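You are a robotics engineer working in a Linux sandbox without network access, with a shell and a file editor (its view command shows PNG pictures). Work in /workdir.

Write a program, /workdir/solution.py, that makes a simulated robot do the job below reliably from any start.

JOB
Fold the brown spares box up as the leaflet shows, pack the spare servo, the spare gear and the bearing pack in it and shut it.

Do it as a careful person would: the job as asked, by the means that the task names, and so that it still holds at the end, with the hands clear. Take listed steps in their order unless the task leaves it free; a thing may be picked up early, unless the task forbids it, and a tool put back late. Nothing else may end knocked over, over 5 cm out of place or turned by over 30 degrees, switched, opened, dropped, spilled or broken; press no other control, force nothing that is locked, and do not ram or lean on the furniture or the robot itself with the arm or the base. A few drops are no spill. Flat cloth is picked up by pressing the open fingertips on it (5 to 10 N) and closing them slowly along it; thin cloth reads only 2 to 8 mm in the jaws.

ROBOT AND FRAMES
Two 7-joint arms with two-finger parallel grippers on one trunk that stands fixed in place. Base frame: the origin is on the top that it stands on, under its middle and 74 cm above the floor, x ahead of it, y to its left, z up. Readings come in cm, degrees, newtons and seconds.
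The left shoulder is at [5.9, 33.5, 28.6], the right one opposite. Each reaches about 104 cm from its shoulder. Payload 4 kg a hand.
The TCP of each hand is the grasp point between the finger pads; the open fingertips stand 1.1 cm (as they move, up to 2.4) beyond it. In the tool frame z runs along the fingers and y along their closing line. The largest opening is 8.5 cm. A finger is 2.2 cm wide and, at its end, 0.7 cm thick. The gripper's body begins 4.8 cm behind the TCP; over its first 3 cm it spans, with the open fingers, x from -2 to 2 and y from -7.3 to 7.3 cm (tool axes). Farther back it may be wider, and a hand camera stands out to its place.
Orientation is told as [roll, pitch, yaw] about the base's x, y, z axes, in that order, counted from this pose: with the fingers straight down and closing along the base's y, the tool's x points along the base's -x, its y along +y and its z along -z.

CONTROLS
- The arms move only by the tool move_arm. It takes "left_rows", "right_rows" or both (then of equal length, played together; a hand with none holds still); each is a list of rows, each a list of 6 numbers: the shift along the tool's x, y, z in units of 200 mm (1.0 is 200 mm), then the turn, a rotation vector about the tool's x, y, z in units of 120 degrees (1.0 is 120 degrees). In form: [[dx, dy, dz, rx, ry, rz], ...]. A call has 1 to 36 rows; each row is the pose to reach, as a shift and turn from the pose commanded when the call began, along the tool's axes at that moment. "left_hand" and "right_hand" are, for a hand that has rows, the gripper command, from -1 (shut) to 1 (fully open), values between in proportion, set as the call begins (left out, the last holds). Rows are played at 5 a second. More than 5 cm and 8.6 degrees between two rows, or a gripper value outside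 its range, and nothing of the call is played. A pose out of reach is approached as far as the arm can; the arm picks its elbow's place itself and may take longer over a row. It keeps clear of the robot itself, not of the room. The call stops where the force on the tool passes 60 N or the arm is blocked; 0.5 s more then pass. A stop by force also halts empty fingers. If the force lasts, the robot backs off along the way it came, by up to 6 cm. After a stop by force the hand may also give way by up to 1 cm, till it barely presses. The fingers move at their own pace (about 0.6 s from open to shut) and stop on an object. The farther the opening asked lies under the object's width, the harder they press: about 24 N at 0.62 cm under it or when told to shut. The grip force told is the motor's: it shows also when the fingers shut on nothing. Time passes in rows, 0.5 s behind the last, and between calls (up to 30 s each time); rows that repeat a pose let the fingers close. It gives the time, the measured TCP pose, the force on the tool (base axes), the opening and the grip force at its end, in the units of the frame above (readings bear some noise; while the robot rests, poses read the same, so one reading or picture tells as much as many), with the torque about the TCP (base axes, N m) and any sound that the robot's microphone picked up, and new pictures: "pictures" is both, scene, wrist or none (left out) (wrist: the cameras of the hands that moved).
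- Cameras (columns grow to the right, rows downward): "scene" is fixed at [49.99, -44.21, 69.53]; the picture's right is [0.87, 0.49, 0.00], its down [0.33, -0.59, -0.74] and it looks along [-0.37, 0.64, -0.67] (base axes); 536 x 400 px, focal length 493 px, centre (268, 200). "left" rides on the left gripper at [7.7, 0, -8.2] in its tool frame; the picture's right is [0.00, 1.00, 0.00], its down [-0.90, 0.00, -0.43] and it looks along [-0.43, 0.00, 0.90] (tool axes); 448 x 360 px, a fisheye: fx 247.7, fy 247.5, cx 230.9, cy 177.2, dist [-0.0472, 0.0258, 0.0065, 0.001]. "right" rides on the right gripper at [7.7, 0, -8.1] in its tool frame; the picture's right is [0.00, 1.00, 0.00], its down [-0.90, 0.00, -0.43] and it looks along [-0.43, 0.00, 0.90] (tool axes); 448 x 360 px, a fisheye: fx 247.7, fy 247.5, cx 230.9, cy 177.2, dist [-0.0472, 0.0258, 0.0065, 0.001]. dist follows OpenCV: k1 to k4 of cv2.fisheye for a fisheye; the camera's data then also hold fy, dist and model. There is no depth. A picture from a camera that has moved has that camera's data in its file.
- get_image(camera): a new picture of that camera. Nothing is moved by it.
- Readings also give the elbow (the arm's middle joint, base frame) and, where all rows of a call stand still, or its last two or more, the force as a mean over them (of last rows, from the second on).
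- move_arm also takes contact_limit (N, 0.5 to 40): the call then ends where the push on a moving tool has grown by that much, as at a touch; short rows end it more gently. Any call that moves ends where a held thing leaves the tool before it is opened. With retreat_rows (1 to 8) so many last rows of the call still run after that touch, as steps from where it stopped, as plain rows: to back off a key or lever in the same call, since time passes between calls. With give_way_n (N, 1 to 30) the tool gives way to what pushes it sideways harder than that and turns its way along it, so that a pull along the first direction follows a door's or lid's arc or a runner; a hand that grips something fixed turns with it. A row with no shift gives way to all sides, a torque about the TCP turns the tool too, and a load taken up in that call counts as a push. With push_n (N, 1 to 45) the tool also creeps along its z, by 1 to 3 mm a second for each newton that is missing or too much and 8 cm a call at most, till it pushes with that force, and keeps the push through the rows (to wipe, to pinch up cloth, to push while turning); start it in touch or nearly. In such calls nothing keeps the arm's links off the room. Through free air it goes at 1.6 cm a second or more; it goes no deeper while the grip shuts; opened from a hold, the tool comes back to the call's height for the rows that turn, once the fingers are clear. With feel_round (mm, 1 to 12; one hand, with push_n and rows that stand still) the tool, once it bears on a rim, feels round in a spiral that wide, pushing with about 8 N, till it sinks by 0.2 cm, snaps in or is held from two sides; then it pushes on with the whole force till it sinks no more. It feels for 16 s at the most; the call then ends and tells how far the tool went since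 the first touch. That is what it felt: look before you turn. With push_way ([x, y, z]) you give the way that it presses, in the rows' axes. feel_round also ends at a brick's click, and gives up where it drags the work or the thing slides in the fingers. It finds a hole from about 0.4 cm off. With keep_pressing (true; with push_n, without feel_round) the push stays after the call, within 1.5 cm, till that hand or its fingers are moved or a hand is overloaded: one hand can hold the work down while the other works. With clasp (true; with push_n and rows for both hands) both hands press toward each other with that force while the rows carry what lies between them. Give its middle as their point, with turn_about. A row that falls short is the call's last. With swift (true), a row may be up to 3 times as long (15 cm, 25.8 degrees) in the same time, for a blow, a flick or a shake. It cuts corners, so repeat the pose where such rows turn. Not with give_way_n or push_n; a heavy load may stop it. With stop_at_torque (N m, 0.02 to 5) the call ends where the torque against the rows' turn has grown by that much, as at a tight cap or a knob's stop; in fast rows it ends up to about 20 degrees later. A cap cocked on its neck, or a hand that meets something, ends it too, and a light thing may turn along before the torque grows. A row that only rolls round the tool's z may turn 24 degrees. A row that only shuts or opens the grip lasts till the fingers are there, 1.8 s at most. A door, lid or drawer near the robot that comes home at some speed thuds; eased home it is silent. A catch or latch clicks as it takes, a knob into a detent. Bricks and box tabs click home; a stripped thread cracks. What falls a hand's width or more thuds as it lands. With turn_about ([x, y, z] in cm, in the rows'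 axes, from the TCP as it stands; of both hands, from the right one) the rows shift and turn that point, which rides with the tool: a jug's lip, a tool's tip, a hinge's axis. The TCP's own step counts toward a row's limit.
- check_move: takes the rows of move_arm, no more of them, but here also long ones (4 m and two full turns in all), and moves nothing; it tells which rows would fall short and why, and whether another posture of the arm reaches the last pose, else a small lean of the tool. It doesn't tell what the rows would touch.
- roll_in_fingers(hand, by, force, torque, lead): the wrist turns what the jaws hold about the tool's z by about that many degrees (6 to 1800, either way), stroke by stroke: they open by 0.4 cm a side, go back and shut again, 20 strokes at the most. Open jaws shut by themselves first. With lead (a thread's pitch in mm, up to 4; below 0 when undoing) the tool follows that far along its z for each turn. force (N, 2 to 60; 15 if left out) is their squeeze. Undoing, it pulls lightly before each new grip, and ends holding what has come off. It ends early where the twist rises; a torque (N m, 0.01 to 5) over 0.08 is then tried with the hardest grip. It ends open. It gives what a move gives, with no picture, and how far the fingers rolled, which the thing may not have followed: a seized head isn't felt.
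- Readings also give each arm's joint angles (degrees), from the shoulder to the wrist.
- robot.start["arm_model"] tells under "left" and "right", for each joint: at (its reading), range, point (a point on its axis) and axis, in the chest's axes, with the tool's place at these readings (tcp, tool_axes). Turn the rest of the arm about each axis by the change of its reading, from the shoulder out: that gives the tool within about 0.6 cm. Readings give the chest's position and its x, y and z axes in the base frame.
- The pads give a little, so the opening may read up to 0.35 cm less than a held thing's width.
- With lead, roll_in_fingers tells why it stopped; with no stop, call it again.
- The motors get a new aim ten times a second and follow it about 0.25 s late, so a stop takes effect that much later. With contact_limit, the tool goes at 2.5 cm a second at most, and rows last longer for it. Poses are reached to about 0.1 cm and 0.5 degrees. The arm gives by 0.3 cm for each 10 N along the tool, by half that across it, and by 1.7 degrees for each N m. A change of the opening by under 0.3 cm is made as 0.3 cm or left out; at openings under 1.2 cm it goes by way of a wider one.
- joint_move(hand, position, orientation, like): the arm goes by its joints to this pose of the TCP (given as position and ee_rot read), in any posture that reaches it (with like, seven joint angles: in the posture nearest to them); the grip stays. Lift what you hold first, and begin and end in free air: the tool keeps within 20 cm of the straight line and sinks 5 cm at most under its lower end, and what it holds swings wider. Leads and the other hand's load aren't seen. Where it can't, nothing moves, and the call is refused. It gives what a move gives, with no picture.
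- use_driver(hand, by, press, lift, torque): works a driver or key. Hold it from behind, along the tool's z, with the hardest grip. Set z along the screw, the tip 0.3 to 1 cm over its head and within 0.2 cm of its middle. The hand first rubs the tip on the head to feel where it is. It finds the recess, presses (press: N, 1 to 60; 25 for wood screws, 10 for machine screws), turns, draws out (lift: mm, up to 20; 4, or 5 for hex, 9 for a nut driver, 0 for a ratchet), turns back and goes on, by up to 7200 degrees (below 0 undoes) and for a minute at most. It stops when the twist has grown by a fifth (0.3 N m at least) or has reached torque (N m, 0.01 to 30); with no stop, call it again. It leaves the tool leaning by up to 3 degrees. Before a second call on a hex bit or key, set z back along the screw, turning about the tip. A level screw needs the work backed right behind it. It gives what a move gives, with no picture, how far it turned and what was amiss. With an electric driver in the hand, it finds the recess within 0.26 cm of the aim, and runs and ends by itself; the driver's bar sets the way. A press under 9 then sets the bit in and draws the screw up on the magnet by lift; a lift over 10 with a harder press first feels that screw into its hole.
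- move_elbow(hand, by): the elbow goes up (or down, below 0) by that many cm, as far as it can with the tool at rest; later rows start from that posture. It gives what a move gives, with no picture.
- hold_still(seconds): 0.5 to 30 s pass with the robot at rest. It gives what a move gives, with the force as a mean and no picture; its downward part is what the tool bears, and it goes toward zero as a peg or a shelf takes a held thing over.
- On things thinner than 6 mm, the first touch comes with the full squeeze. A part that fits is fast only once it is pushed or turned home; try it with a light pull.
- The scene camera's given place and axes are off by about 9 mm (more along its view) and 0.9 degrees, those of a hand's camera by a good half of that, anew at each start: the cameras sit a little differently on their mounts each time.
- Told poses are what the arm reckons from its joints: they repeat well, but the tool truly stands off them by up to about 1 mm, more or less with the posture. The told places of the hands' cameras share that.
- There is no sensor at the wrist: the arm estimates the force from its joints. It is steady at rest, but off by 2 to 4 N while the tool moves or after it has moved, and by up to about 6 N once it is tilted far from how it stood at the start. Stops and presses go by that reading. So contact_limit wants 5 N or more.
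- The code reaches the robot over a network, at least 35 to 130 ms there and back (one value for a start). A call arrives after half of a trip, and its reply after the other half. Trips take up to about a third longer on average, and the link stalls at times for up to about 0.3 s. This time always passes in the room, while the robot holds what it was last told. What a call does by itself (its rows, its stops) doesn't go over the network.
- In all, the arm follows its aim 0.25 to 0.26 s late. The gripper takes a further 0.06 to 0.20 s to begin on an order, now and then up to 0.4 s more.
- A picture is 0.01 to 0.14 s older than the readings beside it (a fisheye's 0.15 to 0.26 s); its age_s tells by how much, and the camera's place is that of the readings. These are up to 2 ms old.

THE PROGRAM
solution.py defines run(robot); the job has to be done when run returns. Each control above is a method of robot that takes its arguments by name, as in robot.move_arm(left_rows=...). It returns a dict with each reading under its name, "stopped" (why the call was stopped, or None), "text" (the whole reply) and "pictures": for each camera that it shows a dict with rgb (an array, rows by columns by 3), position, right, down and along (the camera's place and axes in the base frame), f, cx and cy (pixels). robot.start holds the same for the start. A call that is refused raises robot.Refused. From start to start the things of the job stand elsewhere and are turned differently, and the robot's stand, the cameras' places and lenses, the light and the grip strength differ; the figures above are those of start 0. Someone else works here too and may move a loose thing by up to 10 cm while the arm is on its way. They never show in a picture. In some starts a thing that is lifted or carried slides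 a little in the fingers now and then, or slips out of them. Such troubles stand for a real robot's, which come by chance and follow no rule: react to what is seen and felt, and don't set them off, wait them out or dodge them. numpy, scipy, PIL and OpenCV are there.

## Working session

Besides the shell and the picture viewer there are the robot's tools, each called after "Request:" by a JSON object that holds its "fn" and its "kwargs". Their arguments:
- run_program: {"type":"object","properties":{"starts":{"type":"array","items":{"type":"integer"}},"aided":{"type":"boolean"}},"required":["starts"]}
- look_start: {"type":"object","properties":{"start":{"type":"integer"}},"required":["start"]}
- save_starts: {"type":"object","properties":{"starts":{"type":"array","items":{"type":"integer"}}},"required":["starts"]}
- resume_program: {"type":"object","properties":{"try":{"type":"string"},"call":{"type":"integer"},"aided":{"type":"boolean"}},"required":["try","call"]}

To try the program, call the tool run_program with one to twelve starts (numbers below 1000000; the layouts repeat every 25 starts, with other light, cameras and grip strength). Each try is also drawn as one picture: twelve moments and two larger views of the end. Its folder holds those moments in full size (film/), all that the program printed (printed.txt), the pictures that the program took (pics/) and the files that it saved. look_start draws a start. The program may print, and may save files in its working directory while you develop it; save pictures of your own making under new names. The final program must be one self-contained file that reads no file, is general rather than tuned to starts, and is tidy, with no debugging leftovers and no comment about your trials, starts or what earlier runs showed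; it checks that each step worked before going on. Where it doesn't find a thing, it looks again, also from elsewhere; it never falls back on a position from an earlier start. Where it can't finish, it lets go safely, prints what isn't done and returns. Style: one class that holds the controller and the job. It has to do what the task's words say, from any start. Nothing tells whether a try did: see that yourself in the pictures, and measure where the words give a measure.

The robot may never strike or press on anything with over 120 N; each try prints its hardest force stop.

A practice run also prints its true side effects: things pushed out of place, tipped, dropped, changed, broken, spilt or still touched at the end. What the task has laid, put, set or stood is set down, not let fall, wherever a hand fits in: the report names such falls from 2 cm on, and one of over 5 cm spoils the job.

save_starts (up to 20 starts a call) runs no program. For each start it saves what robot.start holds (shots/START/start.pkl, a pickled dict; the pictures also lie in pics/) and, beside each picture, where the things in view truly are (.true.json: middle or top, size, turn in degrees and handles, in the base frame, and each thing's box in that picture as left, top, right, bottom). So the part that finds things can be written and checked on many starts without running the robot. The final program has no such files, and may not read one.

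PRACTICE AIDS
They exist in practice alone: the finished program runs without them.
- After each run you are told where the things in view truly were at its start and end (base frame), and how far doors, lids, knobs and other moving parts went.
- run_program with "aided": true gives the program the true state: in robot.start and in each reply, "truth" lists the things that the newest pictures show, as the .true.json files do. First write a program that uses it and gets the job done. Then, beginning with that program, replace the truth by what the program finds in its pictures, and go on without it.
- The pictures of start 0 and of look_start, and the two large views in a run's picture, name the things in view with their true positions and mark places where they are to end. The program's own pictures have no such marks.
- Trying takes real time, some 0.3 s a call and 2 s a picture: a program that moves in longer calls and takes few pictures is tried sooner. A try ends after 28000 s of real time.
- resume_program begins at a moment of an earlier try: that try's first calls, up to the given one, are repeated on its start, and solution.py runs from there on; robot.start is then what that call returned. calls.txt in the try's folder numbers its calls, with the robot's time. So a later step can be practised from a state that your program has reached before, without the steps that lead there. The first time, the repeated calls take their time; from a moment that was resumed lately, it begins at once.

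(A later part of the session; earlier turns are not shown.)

```bash
cd /workdir && cat src/d_plan.py src/e_see.py
```

```text
    # --------------------------------------------------------------------------------- planning
    def placed(self, pose, stroke, index):
        """The places and orientations of a stroke's variant in the base frame."""
        return to_world(pose, stroke.places[index]), spin(Z, pose[2]) @ stroke.turns[index]

    def reach_costs(self, hand, poses, stroke):
        """What each variant of a stroke costs this arm, for each pose of the thing that it acts on."""
        poses = np.reshape(poses, (-1, 1, 1, 3))
        places = to_world(poses, stroke.places[:, stroke.samples])
        turns = spin(Z, poses[..., 2]) @ stroke.turns[:, stroke.samples]
        joints = arm_joints(hand, places, turns)
        across = -np.sign(SHOULDER[hand][1]) * places[..., -1, 1]
        cost = stroke.cost + shortfall(joint_room(joints).min(-1), 9.0, 0.0) + 0.06 * np.maximum(across, 0.0)
        cost += 1.5 * (np.abs(joints[..., 5]).max(-1) / 90.0) ** 2
        cost += 0.2 * np.maximum((-np.sign(SHOULDER[hand][1]) * joints[..., 0]).max(-1) - 95.0, 0.0)
        if stroke.presses:                      # an outstretched arm gives way, the more so with a leaning hand
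            tilts = np.degrees(np.arccos(np.clip(-turns[..., 2, 2], -1.0, 1.0)))
            cost += shortfall((joints[..., 2] - 0.05 * tilts ** 2).min(-1), 20.0, 0.0) / 2
        cost[np.abs(np.diff(joints, axis=-2)).max((-1, -2), initial=0) > 100] = np.inf
        able = np.isfinite(cost)
        balls = arm_balls(hand, places[able], turns[able], stroke.openings.max(), elbow_place(hand, joints[able]))
        cost[able] += shortfall(self.room_gap(balls).min(-1), 4.0, 1.0)
        return cost

    def assign(self, pose, name):
        """The best way to do a step with the box at pose: its cost, the working hand and both variants."""
        def balls(hand, stroke, variants, samples):
            places, turns = (part[:, samples] for part in self.placed(pose, stroke, variants))
            return arm_balls(hand, places, turns, stroke.openings.max())

        step, best = self.steps[name], (np.inf, None, None, None)
        for hand in HANDS:
            cost = self.reach_costs(hand, pose, step.work).T - step.least
            if cost.min() + step.hold.cost.min() >= best[0]:
                continue
            cost = cost + self.reach_costs(OTHER[hand], pose, step.hold)
            i, k = np.unravel_index(np.argsort(cost + step.crowding, axis=None)[:16], cost.shape)
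            gap = arms_gap(balls(hand, step.work, i, step.work.samples), balls(OTHER[hand], step.hold, k, step.beside))
            total = cost[i, k] + shortfall(gap.min(-1), *HAND_MARGIN)
            n = int(np.argmin(total))
            if total[n] < best[0]:
                best = (float(total[n]), hand, i[n], k[n])
        return best

    def box_room(self, poses, angles, needed=()):
        """By how much the box, and some needed points, would stay on the table and off what is fixed."""
        poses = np.reshape(poses, (-1, 1, 3))
        bearing = [[x, y, 0.0] for x in (-6.5, 6.5) for y in (-9.0, 9.0)] + [[0.0, 14.0, 0.0]] + list(needed)
        clear = self.room_distance(to_world(poses, box_rim(angles))).min(-1) - 1.5
        return np.minimum(clear, inside(self.table, to_world(poses, bearing)).min(-1) - 1.0)

    def tow_leg(self, poses, stroke):
        """The best hand and variant to slide the box through poses, or None."""
        costs = np.array([self.reach_costs(hand, poses, stroke).max(0) for hand in HANDS])
        hand, index = np.unravel_index(np.argmin(costs), costs.shape)
        return SimpleNamespace(hand=HANDS[hand], index=index, poses=poses) if costs.min() < 14 else None

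    def tow_legs(self, start, goal, angles, stroke, vias=()):
        """Straight legs that bring the box to goal, or None; vias are stops that have served before."""
        goal = np.append(goal[:2], start[2] + wrap(goal[2] - start[2]))
        least = min(*self.box_room([start, goal], angles), 0.0) - 0.5
        scatter = np.array([12.0, 12.0, 25.0 if raised_sides(angles) else 0.0])
        ways = [[], *([*vias[n:]] for n in reversed(range(len(vias))))]
        for attempt in range(150):
            shares = np.sort(self.random.uniform(0.0, 1.0, (1 + (attempt > 80), 3)), 0)
            ways.append(start + (goal - start) * shares + self.random.normal(0, min(attempt / 40, 1), shares.shape) * scatter)
        for way in ways:
            stops = [start, *(via + 360.0 * np.round((start[2] - via[2]) / 360.0) * Z for via in way), goal]
            paths = [np.linspace(a, b, int(np.abs((b - a) / [2.0, 2.0, 4.0]).max()) + 2) for a, b in zip(stops, stops[1:])]
            if self.box_room(np.concatenate(paths), angles).min() >= least:
                legs = [self.tow_leg(poses, stroke) for poses in paths]
                if all(legs):
                    return legs
        return None

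    def step_room(self, poses, name, angles):
        """What a step costs for the box being near an edge or a fixed thing."""
        work = self.steps[name].work
        moving = [crease for crease in PANELS if len({state.get(crease) for state in work.states}) > 1]
        states = [{**angles, **{crease: work.states[j].get(crease, 0.0) for crease in moving}} for j in work.samples[1::2]]
        return shortfall(np.min([self.box_room(poses, state, self.steps[name].support) for state in states], 0), 2.0, 0.0) / 3

    def next_station(self, poses, bounds, stages, here, angles):
        """Of poses, the one at which the most of the next steps go well: the pose, those steps, and the way there."""
        def worth_at(k, exact):
            steps, worth, state = [], -np.abs(wrap(poses[k] - here)) @ toll, angles
            for stage in stages:
                ranked = sorted((bounds[name][k], name) for name in stage)
                for bound, name in ranked:
                    cost = bound
                    if exact and bound < (FAIR_COST if steps else np.inf):
                        cost = self.step_room(poses[k], name, state)[0] + self.assign(poses[k], name)[0]
                    if cost < (FAIR_COST if steps else np.inf):
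                        steps, worth, state = steps + [(name, cost)], worth + FAIR_COST - cost, {**state, **OUTCOME[name]}
                if not set(stage) <= {name for name, _ in steps}:
                    break
            return worth if steps else -np.inf, steps

        toll = np.array([0.08, 0.08, 0.05] if raised_sides(angles) else [0.25, 0.25, 1e3])
        stroke = tow_stroke(angles)
        hopes = np.array([worth_at(k, False)[0] for k in range(len(poses))])
        best, station = -100.0, None
        for k in np.argsort(-hopes):
            if hopes[k] <= best:
                break
            worth, steps = worth_at(k, True)
            legs = self.tow_legs(here, poses[k], angles, stroke) if worth > best else None
            if legs:
                best, station = worth, (poses[k], steps, legs)
        if station is None:
            raise Unfinished(f"no place was found where both arms can fold the {stages[0][0]}")
        return station

    def make_plan(self):
        """Choose the order of the steps and where the box stands for each; the flat blank cannot be turned."""
        def grid(spacing, yaws):
            offsets = np.stack(np.meshgrid(*[np.arange(-75.0, 76.0, spacing)] * 2, yaws), -1).reshape(-1, 3)
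            reach = [np.linalg.norm((self.pose + offsets)[:, :2] - SHOULDER[hand][:2], axis=-1) for hand in HANDS]
            return self.pose + offsets[np.max(reach, 0) < 74]

        poses = np.concatenate([grid(1.5, [0.0]), grid(3.0, np.setdiff1d(np.arange(-180.0, 180.0, 15.0), 0.0))])
        poses = poses[(poses[:, 0] > -3) & (self.box_room(poses, self.angles) > -8)]
        stages = remaining(STAGES, self.done)
        bounds, angles = {}, self.angles
        for stage in stages:
            for name in stage:
                step, bounds[name] = self.steps[name], self.step_room(poses, name, angles)
                for batch in np.array_split(np.flatnonzero(bounds[name] < np.inf), 20):
                    cost = np.min([self.reach_costs(hand, poses[batch], step.work) for hand in HANDS], 0)
                    bounds[name][batch] += (cost + (step.hold.cost + step.crowding).min(1)).min(1) - step.least + 0.5
            for name in stage:
                angles = {**angles, **OUTCOME[name]}
        self.plan, here, angles = [], self.pose, self.angles
        while stages:
            here, steps, legs = self.next_station(poses, bounds, stages, here, angles)
            for name, cost in steps:
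                self.plan.append(SimpleNamespace(name=name, pose=here, cost=cost, legs=legs, rim=box_rim(angles)))
                angles, legs = {**angles, **OUTCOME[name]}, []
            stages = remaining(stages, dict(steps))

    def in_the_way(self, spots):
        """By how much items at these spots would lie within the room that the plan still needs."""
        gaps = []
        for entry in self.plan:
            for poses, margin in [(entry.pose, 5.0), *((leg.poses[:, None], 1.5) for leg in entry.legs)]:
                gaps.append(cdist(spots[:, :2], to_world(poses, entry.rim).reshape(-1, 3)[:, :2]).min(1) - margin)
        return ITEM_RADIUS - np.min(gaps, 0)

    def grasp_costs(self, hand, name, poses, height=0.0):
        """What each way of grasping an item costs this arm, for each of its poses."""
        stroke = self.grasps[name]
        cost = self.reach_costs(hand, poses, stroke)
        k, i = np.nonzero(np.isfinite(cost))
        places = to_world(poses[k], stroke.places[i, -1]) + height * Z
        opening = stroke.widths[i].max(initial=0.0) + 1.2
        gap = self.loose_gap(hand_balls(places, spin(Z, poses[k, 2]) @ stroke.turns[i, -1], opening), besides=name)
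        cost[k, i] += shortfall(gap, 1.2, -0.4)
        return cost

    def choose_grasp(self, name, goals, tolls, height):
        """The best hand, grasp and goal to move an item by, or None."""
        costs = np.array([self.grasp_costs(hand, name, self.items[name][None]) + self.grasp_costs(hand, name, goals, height)
                          + tolls[:, None] for hand in HANDS])
        hand, goal, index = np.unravel_index(np.argmin(costs), costs.shape)
        return (HANDS[hand], index, goals[goal]) if costs.min() < np.inf else None

    def free_spots(self, name):
        """Poses on the bare table, out of the plan's way, where an item may wait."""
        spots = GROUND[::4, ::4].reshape(-1, 3)
        spots = spots[(inside(self.table, spots) > 6) & (self.room_distance(spots + 3 * Z) > 8)]
        spots = spots[(self.in_the_way(spots) < -1.5) & (cdist(spots, to_world(self.pose, box_rim(self.angles))).min(1) > 8)]
        spots = spots[self.loose_gap((spots[:, None], np.array([7.0])), besides=name) > 0]
        return np.concatenate([spots + yaw * Z for yaw in range(0, 360, 60)])

    # ----------------------------------------------------------------------------------- seeing
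    def robot_balls(self):
        return [np.concatenate(part) for part in zip(post_balls(), *map(self.standing_balls, HANDS))]

    def shoot(self, cameras=CAMERAS):
        """Pictures with the arms at rest, each with where the robot's parts were."""
        self.wait(0.5)
        return [(camera, self.robot.get_image(camera=camera)["pictures"][camera], self.robot_balls()) for camera in cameras]

    def views_of(self, shots):
        return [make_view(camera, picture, self.gains[camera], self.mounts[camera], balls) for camera, picture, balls in shots]

    def peek(self, hand, spot, height, earlier):
        """Take a hand's camera over a spot, turned unlike the earlier times, which it adds to."""
        stroke = view_stroke(height)
        pose = np.array([spot[0], spot[1], 0.0])
        places, turns = self.placed(pose, stroke, slice(None))
        cost = self.reach_costs(hand, pose, stroke)[0] + shortfall(self.loose_gap(hand_balls(places[:, 0], turns[:, 0])), 4.0, 2.0)
        for turn in earlier:
            cost += 6.0 * np.maximum(turns[:, 0, :, 0] @ turn[:, 0], 0.0)
        best = np.argmin(cost)
        if cost[best] == np.inf:
            return []
        earlier.append(turns[best, 0])
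        try:
            self.go(hand, places[best, 0], turns[best, 0])
        except Unfinished:
            return []
        return self.shoot([hand])

    def lookouts(self, spot):
        """Pictures from one high place after another, those near a spot first."""
        spots = GROUND[::22, ::22].reshape(-1, 3)
        spots = spots[inside(self.table, spots) > 0]
        for place in spots[np.argsort(np.linalg.norm(spots[:, :2] - spot[:2], axis=-1))]:
            for hand in sorted(HANDS, key=lambda hand: abs(np.linalg.norm(place - SHOULDER[hand]) - 50.0)):
                shots = self.peek(hand, place, 30.0, [])
                if shots:
                    yield shots
                    break

    def survey(self):
        """Find the table, the leaflet, the blank and the items from high up."""
        shots = [(camera, picture, self.robot_balls()) for camera, picture in self.robot.start["pictures"].items()]
        for hand in HANDS:
            self.follow(hand, [self.position[hand] + 6.0 * Z, self.perch(hand)])
        shots += self.shoot(HANDS)
        for twist in (0.0, 50.0, -50.0):
            for hand in HANDS:
                self.settle_posture(hand, twist)
            shots += self.shoot()
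            self.gains = {camera: colour_gains([picture for name, picture, _ in shots if name == camera]) for camera in CAMERAS}
            views = self.views_of(shots)
            self.table = find_table(views)
            if self.table is not None:
                break
        else:
            raise Unfinished("the table was not seen")
        walls = find_walls(views, self.table)
        self.room = room_distances(find_leaflet(views, self.table, walls), walls)
        self.pose = locate_box(views, self.table, {}).pose
        more = self.lookouts(self.pose)
        while not self.calibrate(views):
            shots = next(more, None)
            if shots is None:
                raise Unfinished("the blank was not found")
            views += self.views_of(shots)
            self.pose = locate_box(views, self.table, {}).pose
        for name in ITEMS:
            if not self.see_item(name, views):
                self.seek_item(name)

    def calibrate(self, views):
        """Fit the flat blank together with the errors of the cameras' mounts.  Returns whether that worked."""
        fit = fit_box(views, self.pose, {}, {}, tune=True)
        if is_sound(fit):
            self.pose = fit.pose
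            self.mounts.update({view.camera: view.mount for view in views})
        for view in views:
            view.mount = self.mounts[view.camera]
        return is_sound(fit)

    def study_blank(self):
        """Look at the flat blank closely from several sides, to know both hand cameras well."""
        shots = []
        for hand in HANDS:
            earlier = []
            for spot, height in (((0, -8, 0), 16.0), ((0, 14, 0), 18.0), ((0, 2, 0), 22.0)):
                shots += self.peek(hand, to_world(self.pose, spot), height, earlier)
        shots += self.shoot(["scene"])
        self.calibrate(self.views_of(shots))

    def see_item(self, name, views, sought=False):
        """Note where the views show an item; one that is sought may have tumbled.  Returns whether they show it."""
        found, old = list(sightings(views, name, self.table)), self.items.get(name)
        if sought and not found:
            found = list(sightings(views, name, self.table, tumbled=True))
        if not found:
            return False
        near = [(pose, doubt) for pose, doubt in found if old is not None and np.linalg.norm(pose[:2] - old[:2]) < 12.0]
        pose, doubt = min(near or found, key=lambda sighting: sighting[1])
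        if old is None or sought or doubt < 0.25 or np.linalg.norm(pose[:2] - old[:2]) > 1.0 + 3.0 * doubt:
            yaw = 0.0 if old is None else old[2]
            pose[2] = 0.0 if name == "spare gear" else yaw + wrap(2 * (pose[2] - yaw)) / 2
            self.items[name] = pose
        return True

    def seek_item(self, name):
        """Look for an item from other places."""
        for shots in self.lookouts(self.items.get(name, np.zeros(3))):
            if self.see_item(name, self.views_of(shots), sought=True):
                return
        raise Unfinished(f"the {name} was not found")

    def look(self, step=None, likely=True):
        """Bring the box's pose up to date and, after a step that is likely to have worked or not, its creases.

        Returns whether the arms could stay where they are for that.
        """
        guesses = [{**self.angles, **OUTCOME[step]}, self.angles][::1 if likely else -1] if step else [self.angles]
        names = list(ENOUGH.get(step, ()))
        views, more = self.views_of(self.shoot()), self.lookouts(self.pose)
        for peeks in range(5):
            for searching in (False, True):
                fit = read_box(views, guesses, names, self.pose, self.table if searching else None)
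                if is_sound(fit):
                    self.pose, self.angles = fit.pose, fit.angles
                    for name in ITEMS:
                        self.see_item(name, views)
                    return not peeks
            views = views[-3:] + self.views_of(next(more, []))
        raise Unfinished("the box was lost from sight")
```

```bash
cd /workdir && cat src/f_job.py src/g_end.py
```

```text
    # ----------------------------------------------------------------------------- moving things
    def has_moved(self, before, after, size=11.5):
        """Whether two poses of a thing differ by much; a turn counts by what it does at a distance of size."""
        return np.abs(wrap(after - before)) @ [1.0, 1.0, np.radians(size)] > 2.0

    def tow(self, entry):
        """Slide the box one leg nearer to where an entry of the plan wants it."""
        stroke = tow_stroke(self.angles)
        pinch = bool(raised_sides(self.angles))
        goal = entry.pose if pinch else np.append(entry.pose[:2], self.pose[2])
        vias = [leg.poses[-1] for leg in entry.legs[:-1] if self.has_moved(self.pose, leg.poses[-1])]
        entry.legs = self.tow_legs(self.pose, goal, self.angles, stroke, vias)
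        if entry.legs is None:
            self.make_plan()
            return
        self.clear_items()
        hand, index, poses = entry.legs[0].hand, entry.legs[0].index, entry.legs[0].poses
        places = to_world(poses, stroke.places[index, 1])
        turns = spin(Z, poses[:, 2]) @ stroke.turns[index, 1]
        self.make_room(hand, places, turns)
        self.go(hand, to_world(self.pose, stroke.places[index, 0]), turns[0], opening=stroke.openings[0])
        stayed = self.look()
        if self.has_moved(poses[0], self.pose):
            return
        (over, down), (turn, _) = self.placed(self.pose, stroke, index)
        if not stayed:
            self.make_room(hand, places, turns)
            self.go(hand, over, turn, opening=stroke.openings[0])
        if pinch:
            self.follow(hand, [over, down], turn)
            self.grip(hand, 0.0)
            if 0.12 < self.opening(hand) < 0.8:
                self.follow(hand, places[1:], turns[1:], step=1.5)
                self.pose = self.pose_held(hand, stroke, index)
            self.release(hand, stroke.openings[0])
        else:
            way = np.append(poses[-1, :2] - self.pose[:2], 0.0)
            way *= min(1.0, 13.0 / np.linalg.norm(way))
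            slip = 0.3 * way
            self.follow(hand, [over - slip / 2], turn)
            self.drag(hand, down - slip / 2, way + slip)
            self.pose = self.pose + way
        self.look()

    def drag(self, hand, place, way):
        """Press on the flat blank and slide it along the table."""
        self.follow(hand, [place + 0.7 * Z])
        self.touch(hand, -1.7 * Z)
        shifts = np.linspace(0.0 * way, way, int(np.linalg.norm(way) / 0.65) + 2)
        self.push(hand, 12.0, -Z, [*np.zeros((5, 3)), *shifts, way])
        self.let_go(hand)

    def nudge(self, name, length=7.0):
        """Push an item that no arm can grasp to where one can.  Returns False if that cannot be done either."""
        stroke, start = nudge_stroke(length), self.items[name]
        if min(self.grasp_costs(hand, name, start[None]).min() for hand in HANDS) < np.inf:
            return False
        ways = np.arange(0.0, 360.0, 15.0)
        frames, goals = start * [1, 1, 0] + ways[:, None] * Z, start + length * heading(ways)
        path = np.linspace(start, goals, 5, axis=1)[:, 2:] * [1, 1, 0] + ITEM_HEIGHT * Z
        room = np.minimum(self.room_distance(path), inside(self.table, path)).min(-1) - ITEM_RADIUS
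        room = np.minimum(room, self.loose_gap((path, np.array([ITEM_RADIUS])), besides=name))
        tolls = np.min([self.grasp_costs(hand, name, goals).min(-1) for hand in HANDS], 0)
        tolls = np.minimum(tolls, 30.0) + shortfall(room, 3.0, -2.0)
        fingers = hand_balls(to_world(frames[:, None], stroke.places[:, 1]), spin(Z, ways)[:, None] @ stroke.turns[:, 1])
        tolls = tolls[:, None] + shortfall(self.loose_gap(fingers, besides=name), 1.2, -0.4)
        costs = np.array([self.reach_costs(hand, frames, stroke) for hand in HANDS]) + tolls
        if costs.min() == np.inf:
            return False
        side, way, index = np.unravel_index(np.argmin(costs), costs.shape)
        places, turns = self.placed(frames[way], stroke, index)
        if self.hover(name, HANDS[side], places[0], turns[0], 0.0):
            places += (self.items[name] - start) * [1, 1, 0]
            self.follow(HANDS[side], places, contact_limit=10.0)
            self.shift(HANDS[side], 7.0 * Z - heading(ways[way]))
            self.find_again(name)
        return True

    def find_again(self, name, cameras=CAMERAS):
        """Bring an item's pose up to date.  Returns whether the arms could stay where they are for that."""
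        seen = self.see_item(name, self.views_of(self.shoot(cameras)), sought=True)
        if not seen:
            self.seek_item(name)
        return seen

    def hover(self, name, hand, position, turn, opening):
        """Take a hand over an item and look at it closely.  Returns whether it lies where it was thought to."""
        before = self.items[name]
        self.go(hand, position, turn, opening)
        stayed = self.find_again(name, [hand])
        if self.has_moved(before, self.items[name], 5.0):
            return False
        if not stayed:
            self.go(hand, position, turn, opening)
        return True

    def pose_held(self, hand, stroke, index):
        """The box's pose, from that of the hand that pinches it."""
        position, turn = self.measured(hand)
        yaw = azimuth_of((turn @ stroke.turns[index, 1].T)[:, 0])
        return np.append((position - to_world([0, 0, yaw], stroke.places[index, 1]))[:2], yaw)

    def release(self, hand, opening):
        """Open the fingers and rise."""
        for _ in range(2):
            self.grip(hand, opening)
        self.shift(hand, 7.0 * Z)

    def carry(self, name, goals, tolls, height=0.0):
        """Pick an item up and set it down at the best of some poses.  Returns False if no arm can."""
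        stroke = self.grasps[name]
        choice = self.choose_grasp(name, goals, tolls, height)
        if choice is None:
            return False
        hand, index, goal = choice
        width = stroke.widths[index]
        (over, down), (turn, _) = self.placed(self.items[name], stroke, index)
        (above, set_down), (end_turn, _) = self.placed(goal, stroke, index)
        self.make_room(hand, np.array([over, down, above, set_down]), np.array([turn, turn, end_turn, end_turn]))
        if not self.hover(name, hand, over, turn, width + JAW_ROOM):
            return True
        (over, down), (turn, _) = self.placed(self.items[name], stroke, index)
        self.follow(hand, [over, down + 3.0 * Z], turn)
        self.touch(hand, -3.0 * Z, limit=10.0, step=0.5)
        self.grip(hand, 0.0)
        self.loads[hand] = name

        def holding():
            return 1.2 < self.opening(hand) < width + JAW_ROOM - 0.4

        if holding() and not self.shift(hand, over - down):
            try:
                self.go(hand, above + height * Z, end_turn)
            except Unfinished:
                if holding():
                    raise
        if holding():
            self.follow(hand, [self.position[hand] * [1, 1, 0] + (set_down[2] + height + 2.5) * Z])
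            self.touch(hand, -2.6 * Z, limit=8.0, step=0.3)
        self.release(hand, max(self.opening(hand), width) + 1.4)
        self.loads[hand] = None
        self.find_again(name)
        return True

    def clear_items(self):
        """Move the items that lie where the box or the hands will have to go."""
        for name in ITEMS:
            for _ in range(5):
                if name in self.packed or self.in_the_way(self.items[name][None])[0] <= 0:
                    break
                spots = self.free_spots(name)
                tolls = 0.1 * np.linalg.norm(spots[:, :2] - self.items[name][:2], axis=-1)
                if not (self.carry(name, spots, tolls) or self.nudge(name)):
                    break

    def pack(self, name):
        """Put an item on its place on the box's floor."""
        for _ in range(8):
            x, y, _ = np.abs(to_local(self.pose, self.items[name] * [1, 1, 0]))
            if x < 6.8 and y < 4.6:
                self.packed.append(name)
                return
            slot = to_world(self.pose, [*ITEMS[name].slot, 0.0])
            if not self.carry(name, slot + np.arange(0.0, 360.0, 30.0)[:, None] * Z, np.zeros(12), CARD):
                spots = self.free_spots(name)
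                reach = np.max([self.grasp_costs(hand, name, spots).min(-1) for hand in HANDS], 0)
                if not (self.carry(name, spots, reach) or self.nudge(name)):
                    self.seek_item(name)
        raise Unfinished(f"the {name} could not be packed")

    # ---------------------------------------------------------------------------------- folding
    def reach_station(self):
        """Get the box to where the next step can be done.  Returns the working hand and both variants."""
        for _ in range(14):
            self.clear_items()
            entry = self.plan[0]
            cost, *choice = self.assign(self.pose, entry.name)
            cost += self.step_room(self.pose, entry.name, self.angles)[0]
            off = np.linalg.norm(self.pose[:2] - entry.pose[:2])
            if cost < max(entry.cost + 2.5, FAIR_COST) and off < 3.0:
                entry.legs = []
                return choice
            if off < 0.7 and (abs(wrap(self.pose[2] - entry.pose[2])) < 2.0 or not raised_sides(self.angles)):
                self.make_plan()
            else:
                self.tow(entry)
        raise Unfinished("the box could not be moved to where the arms reach it")

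    def bring_hands(self, hand, i, k):
        """Bring both hands over their places for the next step.  Returns whether they got there."""
        step = self.steps[self.plan[0].name]
        moves = [(arm, *(part[0] for part in self.placed(self.pose, stroke, index)), stroke.openings[0])
                 for arm, stroke, index in ((OTHER[hand], step.hold, k), (hand, step.work, i))]
        if self.arm_gap(*moves[0]) < 2.0:
            moves.reverse()
        try:
            self.go(*moves[0])
            self.travel(*moves[1])
        except Unfinished:
            for arm in HANDS:
                self.park(arm)
            return False
        return True

    def engage(self):
        """Get the box and both hands ready for the next step.  Returns the working hand and both variants."""
        for _ in range(4):
            choice = self.reach_station()
            if self.bring_hands(*choice):
                before, stayed = self.pose, self.look()
                if not self.has_moved(before, self.pose) and (stayed or self.bring_hands(*choice)):
                    return choice
        raise Unfinished("the hands could not be brought to the box")

    def overbend(self, hand, seconds):
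        """Make up for the arm's give at the end of a swing, and stay there while the crease sets."""
        goal = self.position[hand]
        for _ in range(2):
            lag = goal - self.measured(hand)[0]
            if np.linalg.norm(lag) > 0.12 and np.linalg.norm(self.force(hand)) < 20.0:
                self.shift(hand, lag * min(1.0, 0.7 / np.linalg.norm(lag)))
        self.wait(seconds)

    def feel_edge(self, hand, place, outward, force):
        """Slide the fingers along the table until they bear on a flat panel's edge.  Returns whether they do."""
        self.follow(hand, [place - 0.15 * Z], step=0.25)
        rest, way = self.force(hand) @ outward, EDGE_GAP - 0.3
        while (place - self.measured(hand)[0]) @ outward < EDGE_GAP + 1.5:
            if self.shift(hand, -way * outward, step=0.2):
                break
            missing = force - (self.force(hand) @ outward - rest)
            if missing < 1.0:
                return True
            way = np.clip(0.035 * missing, 0.12, 0.4)
        return False

    def swing_panel(self, name, hand, places, attempt):
        """Crease a panel or an ear, then let it spring back under the fingers.  Returns whether it was swung."""
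        swing = np.array([state[name] for state in self.steps[name].work.states])
        outward = spin(Z, self.pose[2]) @ PANELS[name][2]
        if self.follow(hand, [places[1] + 0.8 * Z * (name in CREASES)], contact_limit=12.0):
            return False
        if name in CREASES and self.angles.get(name, 0.0) < 12.0:
            if not self.feel_edge(hand, places[1], outward, 14.0 + 2.0 * attempt):
                return False
            places = places + ((self.measured(hand)[0] - places[1]) @ outward + EDGE_GAP) * outward
            places += np.outer(np.interp(swing, [20, 70], [1.0, 0.0]), self.position[hand] - places[2])
            stopped = self.follow(hand, places[3:12], step=0.2) or self.follow(hand, places[12:])
        else:
            stopped = self.follow(hand, places[1:])
        if stopped and np.linalg.norm(self.position[hand] - places[-1]) > 2.0:
            return False
        self.overbend(hand, {"inner wall": 3.0, "lid flap": 0.5}.get(name, 15.0))
        self.follow(hand, places[swing > 0.4 * swing[-1]][::-2])
        self.shift(hand, (1.5 * outward if name in CREASES else 0.0) + 0.5 * Z)
        return True

    def raise_front_wall(self, hand, places):
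        """Swing the front wall up by the inner wall.  Returns whether the fingers had hold of that."""
        if self.follow(hand, places[1:2], contact_limit=12.0):
            return False
        self.grip(hand, 0.0)
        pinched = self.opening(hand) > 0.12
        if pinched:
            self.follow(hand, places[2:])
            self.wait(5.0)
            self.follow(hand, places[-1:-8:-1])
        for _ in range(2):
            self.grip(hand, 4.0)
        return pinched

    def rub_down(self, hand, lean):
        """Keep the fingers flat against the inner wall and draw it down, by friction and by the step above the pads."""
        frame = spin(Z, self.pose[2])
        for _ in range(36):
            _, squeeze, press = self.force(hand) @ frame
            position, turn = self.measured(hand)
            _, y, z = to_local(self.pose, position + TIP * turn[:, 2])
            if press > (38.0 if self.clicked else 42.0) or z < 0.9 or y < -7.6:
                return
            skew = np.clip(0.7 * (np.degrees(-turn[:, 2] @ frame[:, 1]) - lean), -1.0, 1.0)
            step = [0.0, np.clip(0.04 * (squeeze - 21.0), -0.3, 0.1), -0.28 * (squeeze > 17.0 or press > 8.0)]
            if self.follow(hand, [self.position[hand] + frame @ step], spin(frame @ X, skew) @ self.turn[hand], step=0.11):
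                return

    def roll_over(self, hand, places):
        """Push the front wall up and take the fingers down inside it.  Returns whether they got there.

        The inner wall may land on the ears' tips; it slides off as the fingers go on toward the front.
        """
        if self.follow(hand, places[:2]) or self.follow(hand, places[2:6], step=0.5, contact_limit=20.0):
            return False
        for x, y, z in places[6:]:
            lowest = self.position[hand][2] - (48.0 - self.force(hand)[2]) / 28.0
            self.follow(hand, [(x, y, max(z, lowest))], step=0.15)
        self.angles["inner wall"] = max(self.angles["inner wall"], 55.0)
        return self.measured(hand)[0][2] < places[-1, 2] + 1.5

    def latch_inner_wall(self, hand):
        """Roll the inner wall over the ears and rub it down.  Returns whether its tabs clicked home."""
        frame, turn = spin(Z, self.pose[2]), self.turn[hand]
        places = to_world(self.pose, on_tips((frame.T @ turn)[None], roll_path(self.angles)[0])[0])
        self.clicked = False
        if self.roll_over(hand, places):
            self.angles.update(UNLATCHED)
            for lean in (0.0, 1.0, -0.7):
                self.rub_down(hand, lean)
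                if self.clicked:
                    break
                self.shift(hand, (places[-1] - self.position[hand]) * Z, step=0.2)
            self.follow(hand, [self.measured(hand)[0] + frame @ [0.0, 0.0, 0.3]], step=0.3)
            self.follow(hand, [self.position[hand] + frame @ [0.0, 1.5, 0.3]], turn, step=0.5)
        return self.clicked

    def raise_back_wall(self, hand, places):
        """Swing the back wall up with the lid.  Returns whether the hand went all the way."""
        stopped = self.follow(hand, places[1:3], step=1.0) or self.follow(hand, places[3:])
        if not stopped:
            self.wait(15.0)
            self.follow(hand, places[:12:-1])
        self.shift(hand, spin(Z, self.pose[2]) @ [0.0, 3.0, 3.0])
        return not stopped

    def shut_lid(self, rear, paths):
        """Shut the lid with both hands.  Returns whether its flap went in and it went down."""
        front, phases, frame = OTHER[rear], self.steps["lid"].work.phases, spin(Z, self.pose[2])

        def part(hand, phase, step, **options):
            places, turns = paths[hand]
            return self.follow(hand, places[phases == phase] + drift, turns[phases == phase], step=step, **options)

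        drift = self.take_hold(front, paths[front][0][1], frame @ BRACE, 35.0)
        if drift is None:
            self.let_go(front, -frame @ BRACE)
            return False
        self.pose = self.pose + drift
        part(rear, "push", 2.0)
        self.let_go(front, -frame @ BRACE, 0.2)
        part(front, "unbrace", 2.0)
        part(front, "reach", 4.0)
        part(front, "take", 0.5)
        part(rear, "stop", 3.0)
        tucked = not part(front, "tuck", 0.3, contact_limit=18.0)
        part(front, "leave", 0.15)
        part(front, "over", 2.0)
        shut = tucked and not part(front, "press", 0.2, contact_limit=20.0)
        if shut:
            self.wait(15.0)
        self.shift(front, 3.0 * Z, step=0.3)
        self.shift(rear, frame @ [0.0, 2.0, 0.0], step=0.3)
        self.shift(front, 7.0 * Z)
        self.shift(rear, 10.0 * Z)
        return shut

    def fold_held(self, name, hand, paths, attempt):
        """Fold with one hand while the other holds the box down.  Returns whether the stroke went through."""
        for arm, (places, turns) in paths.items():
            self.follow(arm, places[:1], turns[:1])
        drift = self.take_hold(OTHER[hand], paths[OTHER[hand]][0][-1], -Z, 45.0 if name == "wall top" else 38.0)
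        through = False
        if drift is not None:
            self.pose, places = self.pose + drift, paths[hand][0] + drift
            if name == "front wall":
                through = self.raise_front_wall(hand, places)
            elif name == "wall top":
                through = self.latch_inner_wall(hand)
            elif name == "back wall":
                through = self.raise_back_wall(hand, places)
            else:
                through = self.swing_panel(name, hand, places, attempt)
            height = max(self.position[hand][2] + 4.0, 9.5)
            self.follow(hand, [np.append(place[:2], height) for place in (self.position[hand], places[0])])
        self.let_go(OTHER[hand])
        return through

    def fold_next(self, attempt):
        """Try the next step of the plan once.  Returns its name and whether it worked."""
        hand, i, k = self.engage()
        name = self.plan[0].name
        step = self.steps[name]
        paths = {hand: self.placed(self.pose, step.work, i), OTHER[hand]: self.placed(self.pose, step.hold, k)}
        step.work.cost[i] += 1.5                # another try had better go about it differently
        step.hold.cost[k] += 1.0
        self.look(name, self.shut_lid(hand, paths) if name == "lid" else self.fold_held(name, hand, paths, attempt))
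        return name, all(self.angles[crease] >= least for crease, least in ENOUGH[name].items())

    # ---------------------------------------------------------------------------------- the job
    def do_job(self):
        self.survey()
        self.make_plan()
        self.reach_station()
        self.study_blank()
        self.do_steps()

    def do_steps(self):
        attempt = 0
        while self.plan:
            if self.plan[0].name == "lid":
                self.reach_station()
                for name in ITEMS:
                    if name not in self.packed:
                        self.pack(name)
            name, worked = self.fold_next(attempt)
            attempt = 0 if worked else attempt + 1
            if worked:
                self.done.append(self.plan.pop(0).name)
            elif attempt == 4:
                raise Unfinished(f"the {name} did not stay folded")
        for hand in HANDS:
            self.park(hand)

    def withdraw(self):
        """Set down what is carried, let go of the card, and lift the hands off."""
        for hand in HANDS:
            self.resync(hand)
            if self.loads[hand]:
                self.touch(hand, (1.5 - self.position[hand][2]) * Z, limit=8.0, step=0.5)
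            if self.loads[hand] or 0.12 < self.opening(hand) < 0.8:
                self.grip(hand, min(self.opening(hand) + 1.5, 8.5))
        for hand in sorted(HANDS, key=lambda hand: -self.position[hand][2]):
            self.shift(hand, max(18.0 - self.position[hand][2], 0.0) * Z, contact_limit=15.0)

    def run(self):
        try:
            self.do_job()
        except (Unfinished, self.robot.Refused) as trouble:
            unfolded = [f"fold the {name}" for stage in remaining(STAGES, self.done) for name in stage]
            unpacked = [f"pack the {name}" for name in ITEMS if name not in self.packed]
            print(f"Stopped: {trouble}.  Not done: {', '.join(unfolded + unpacked) or 'clear the hands'}.")
            self.withdraw()
        else:
            print("The box is folded, packed and shut.")


def run(robot):
    BoxPacker(robot).run()
```

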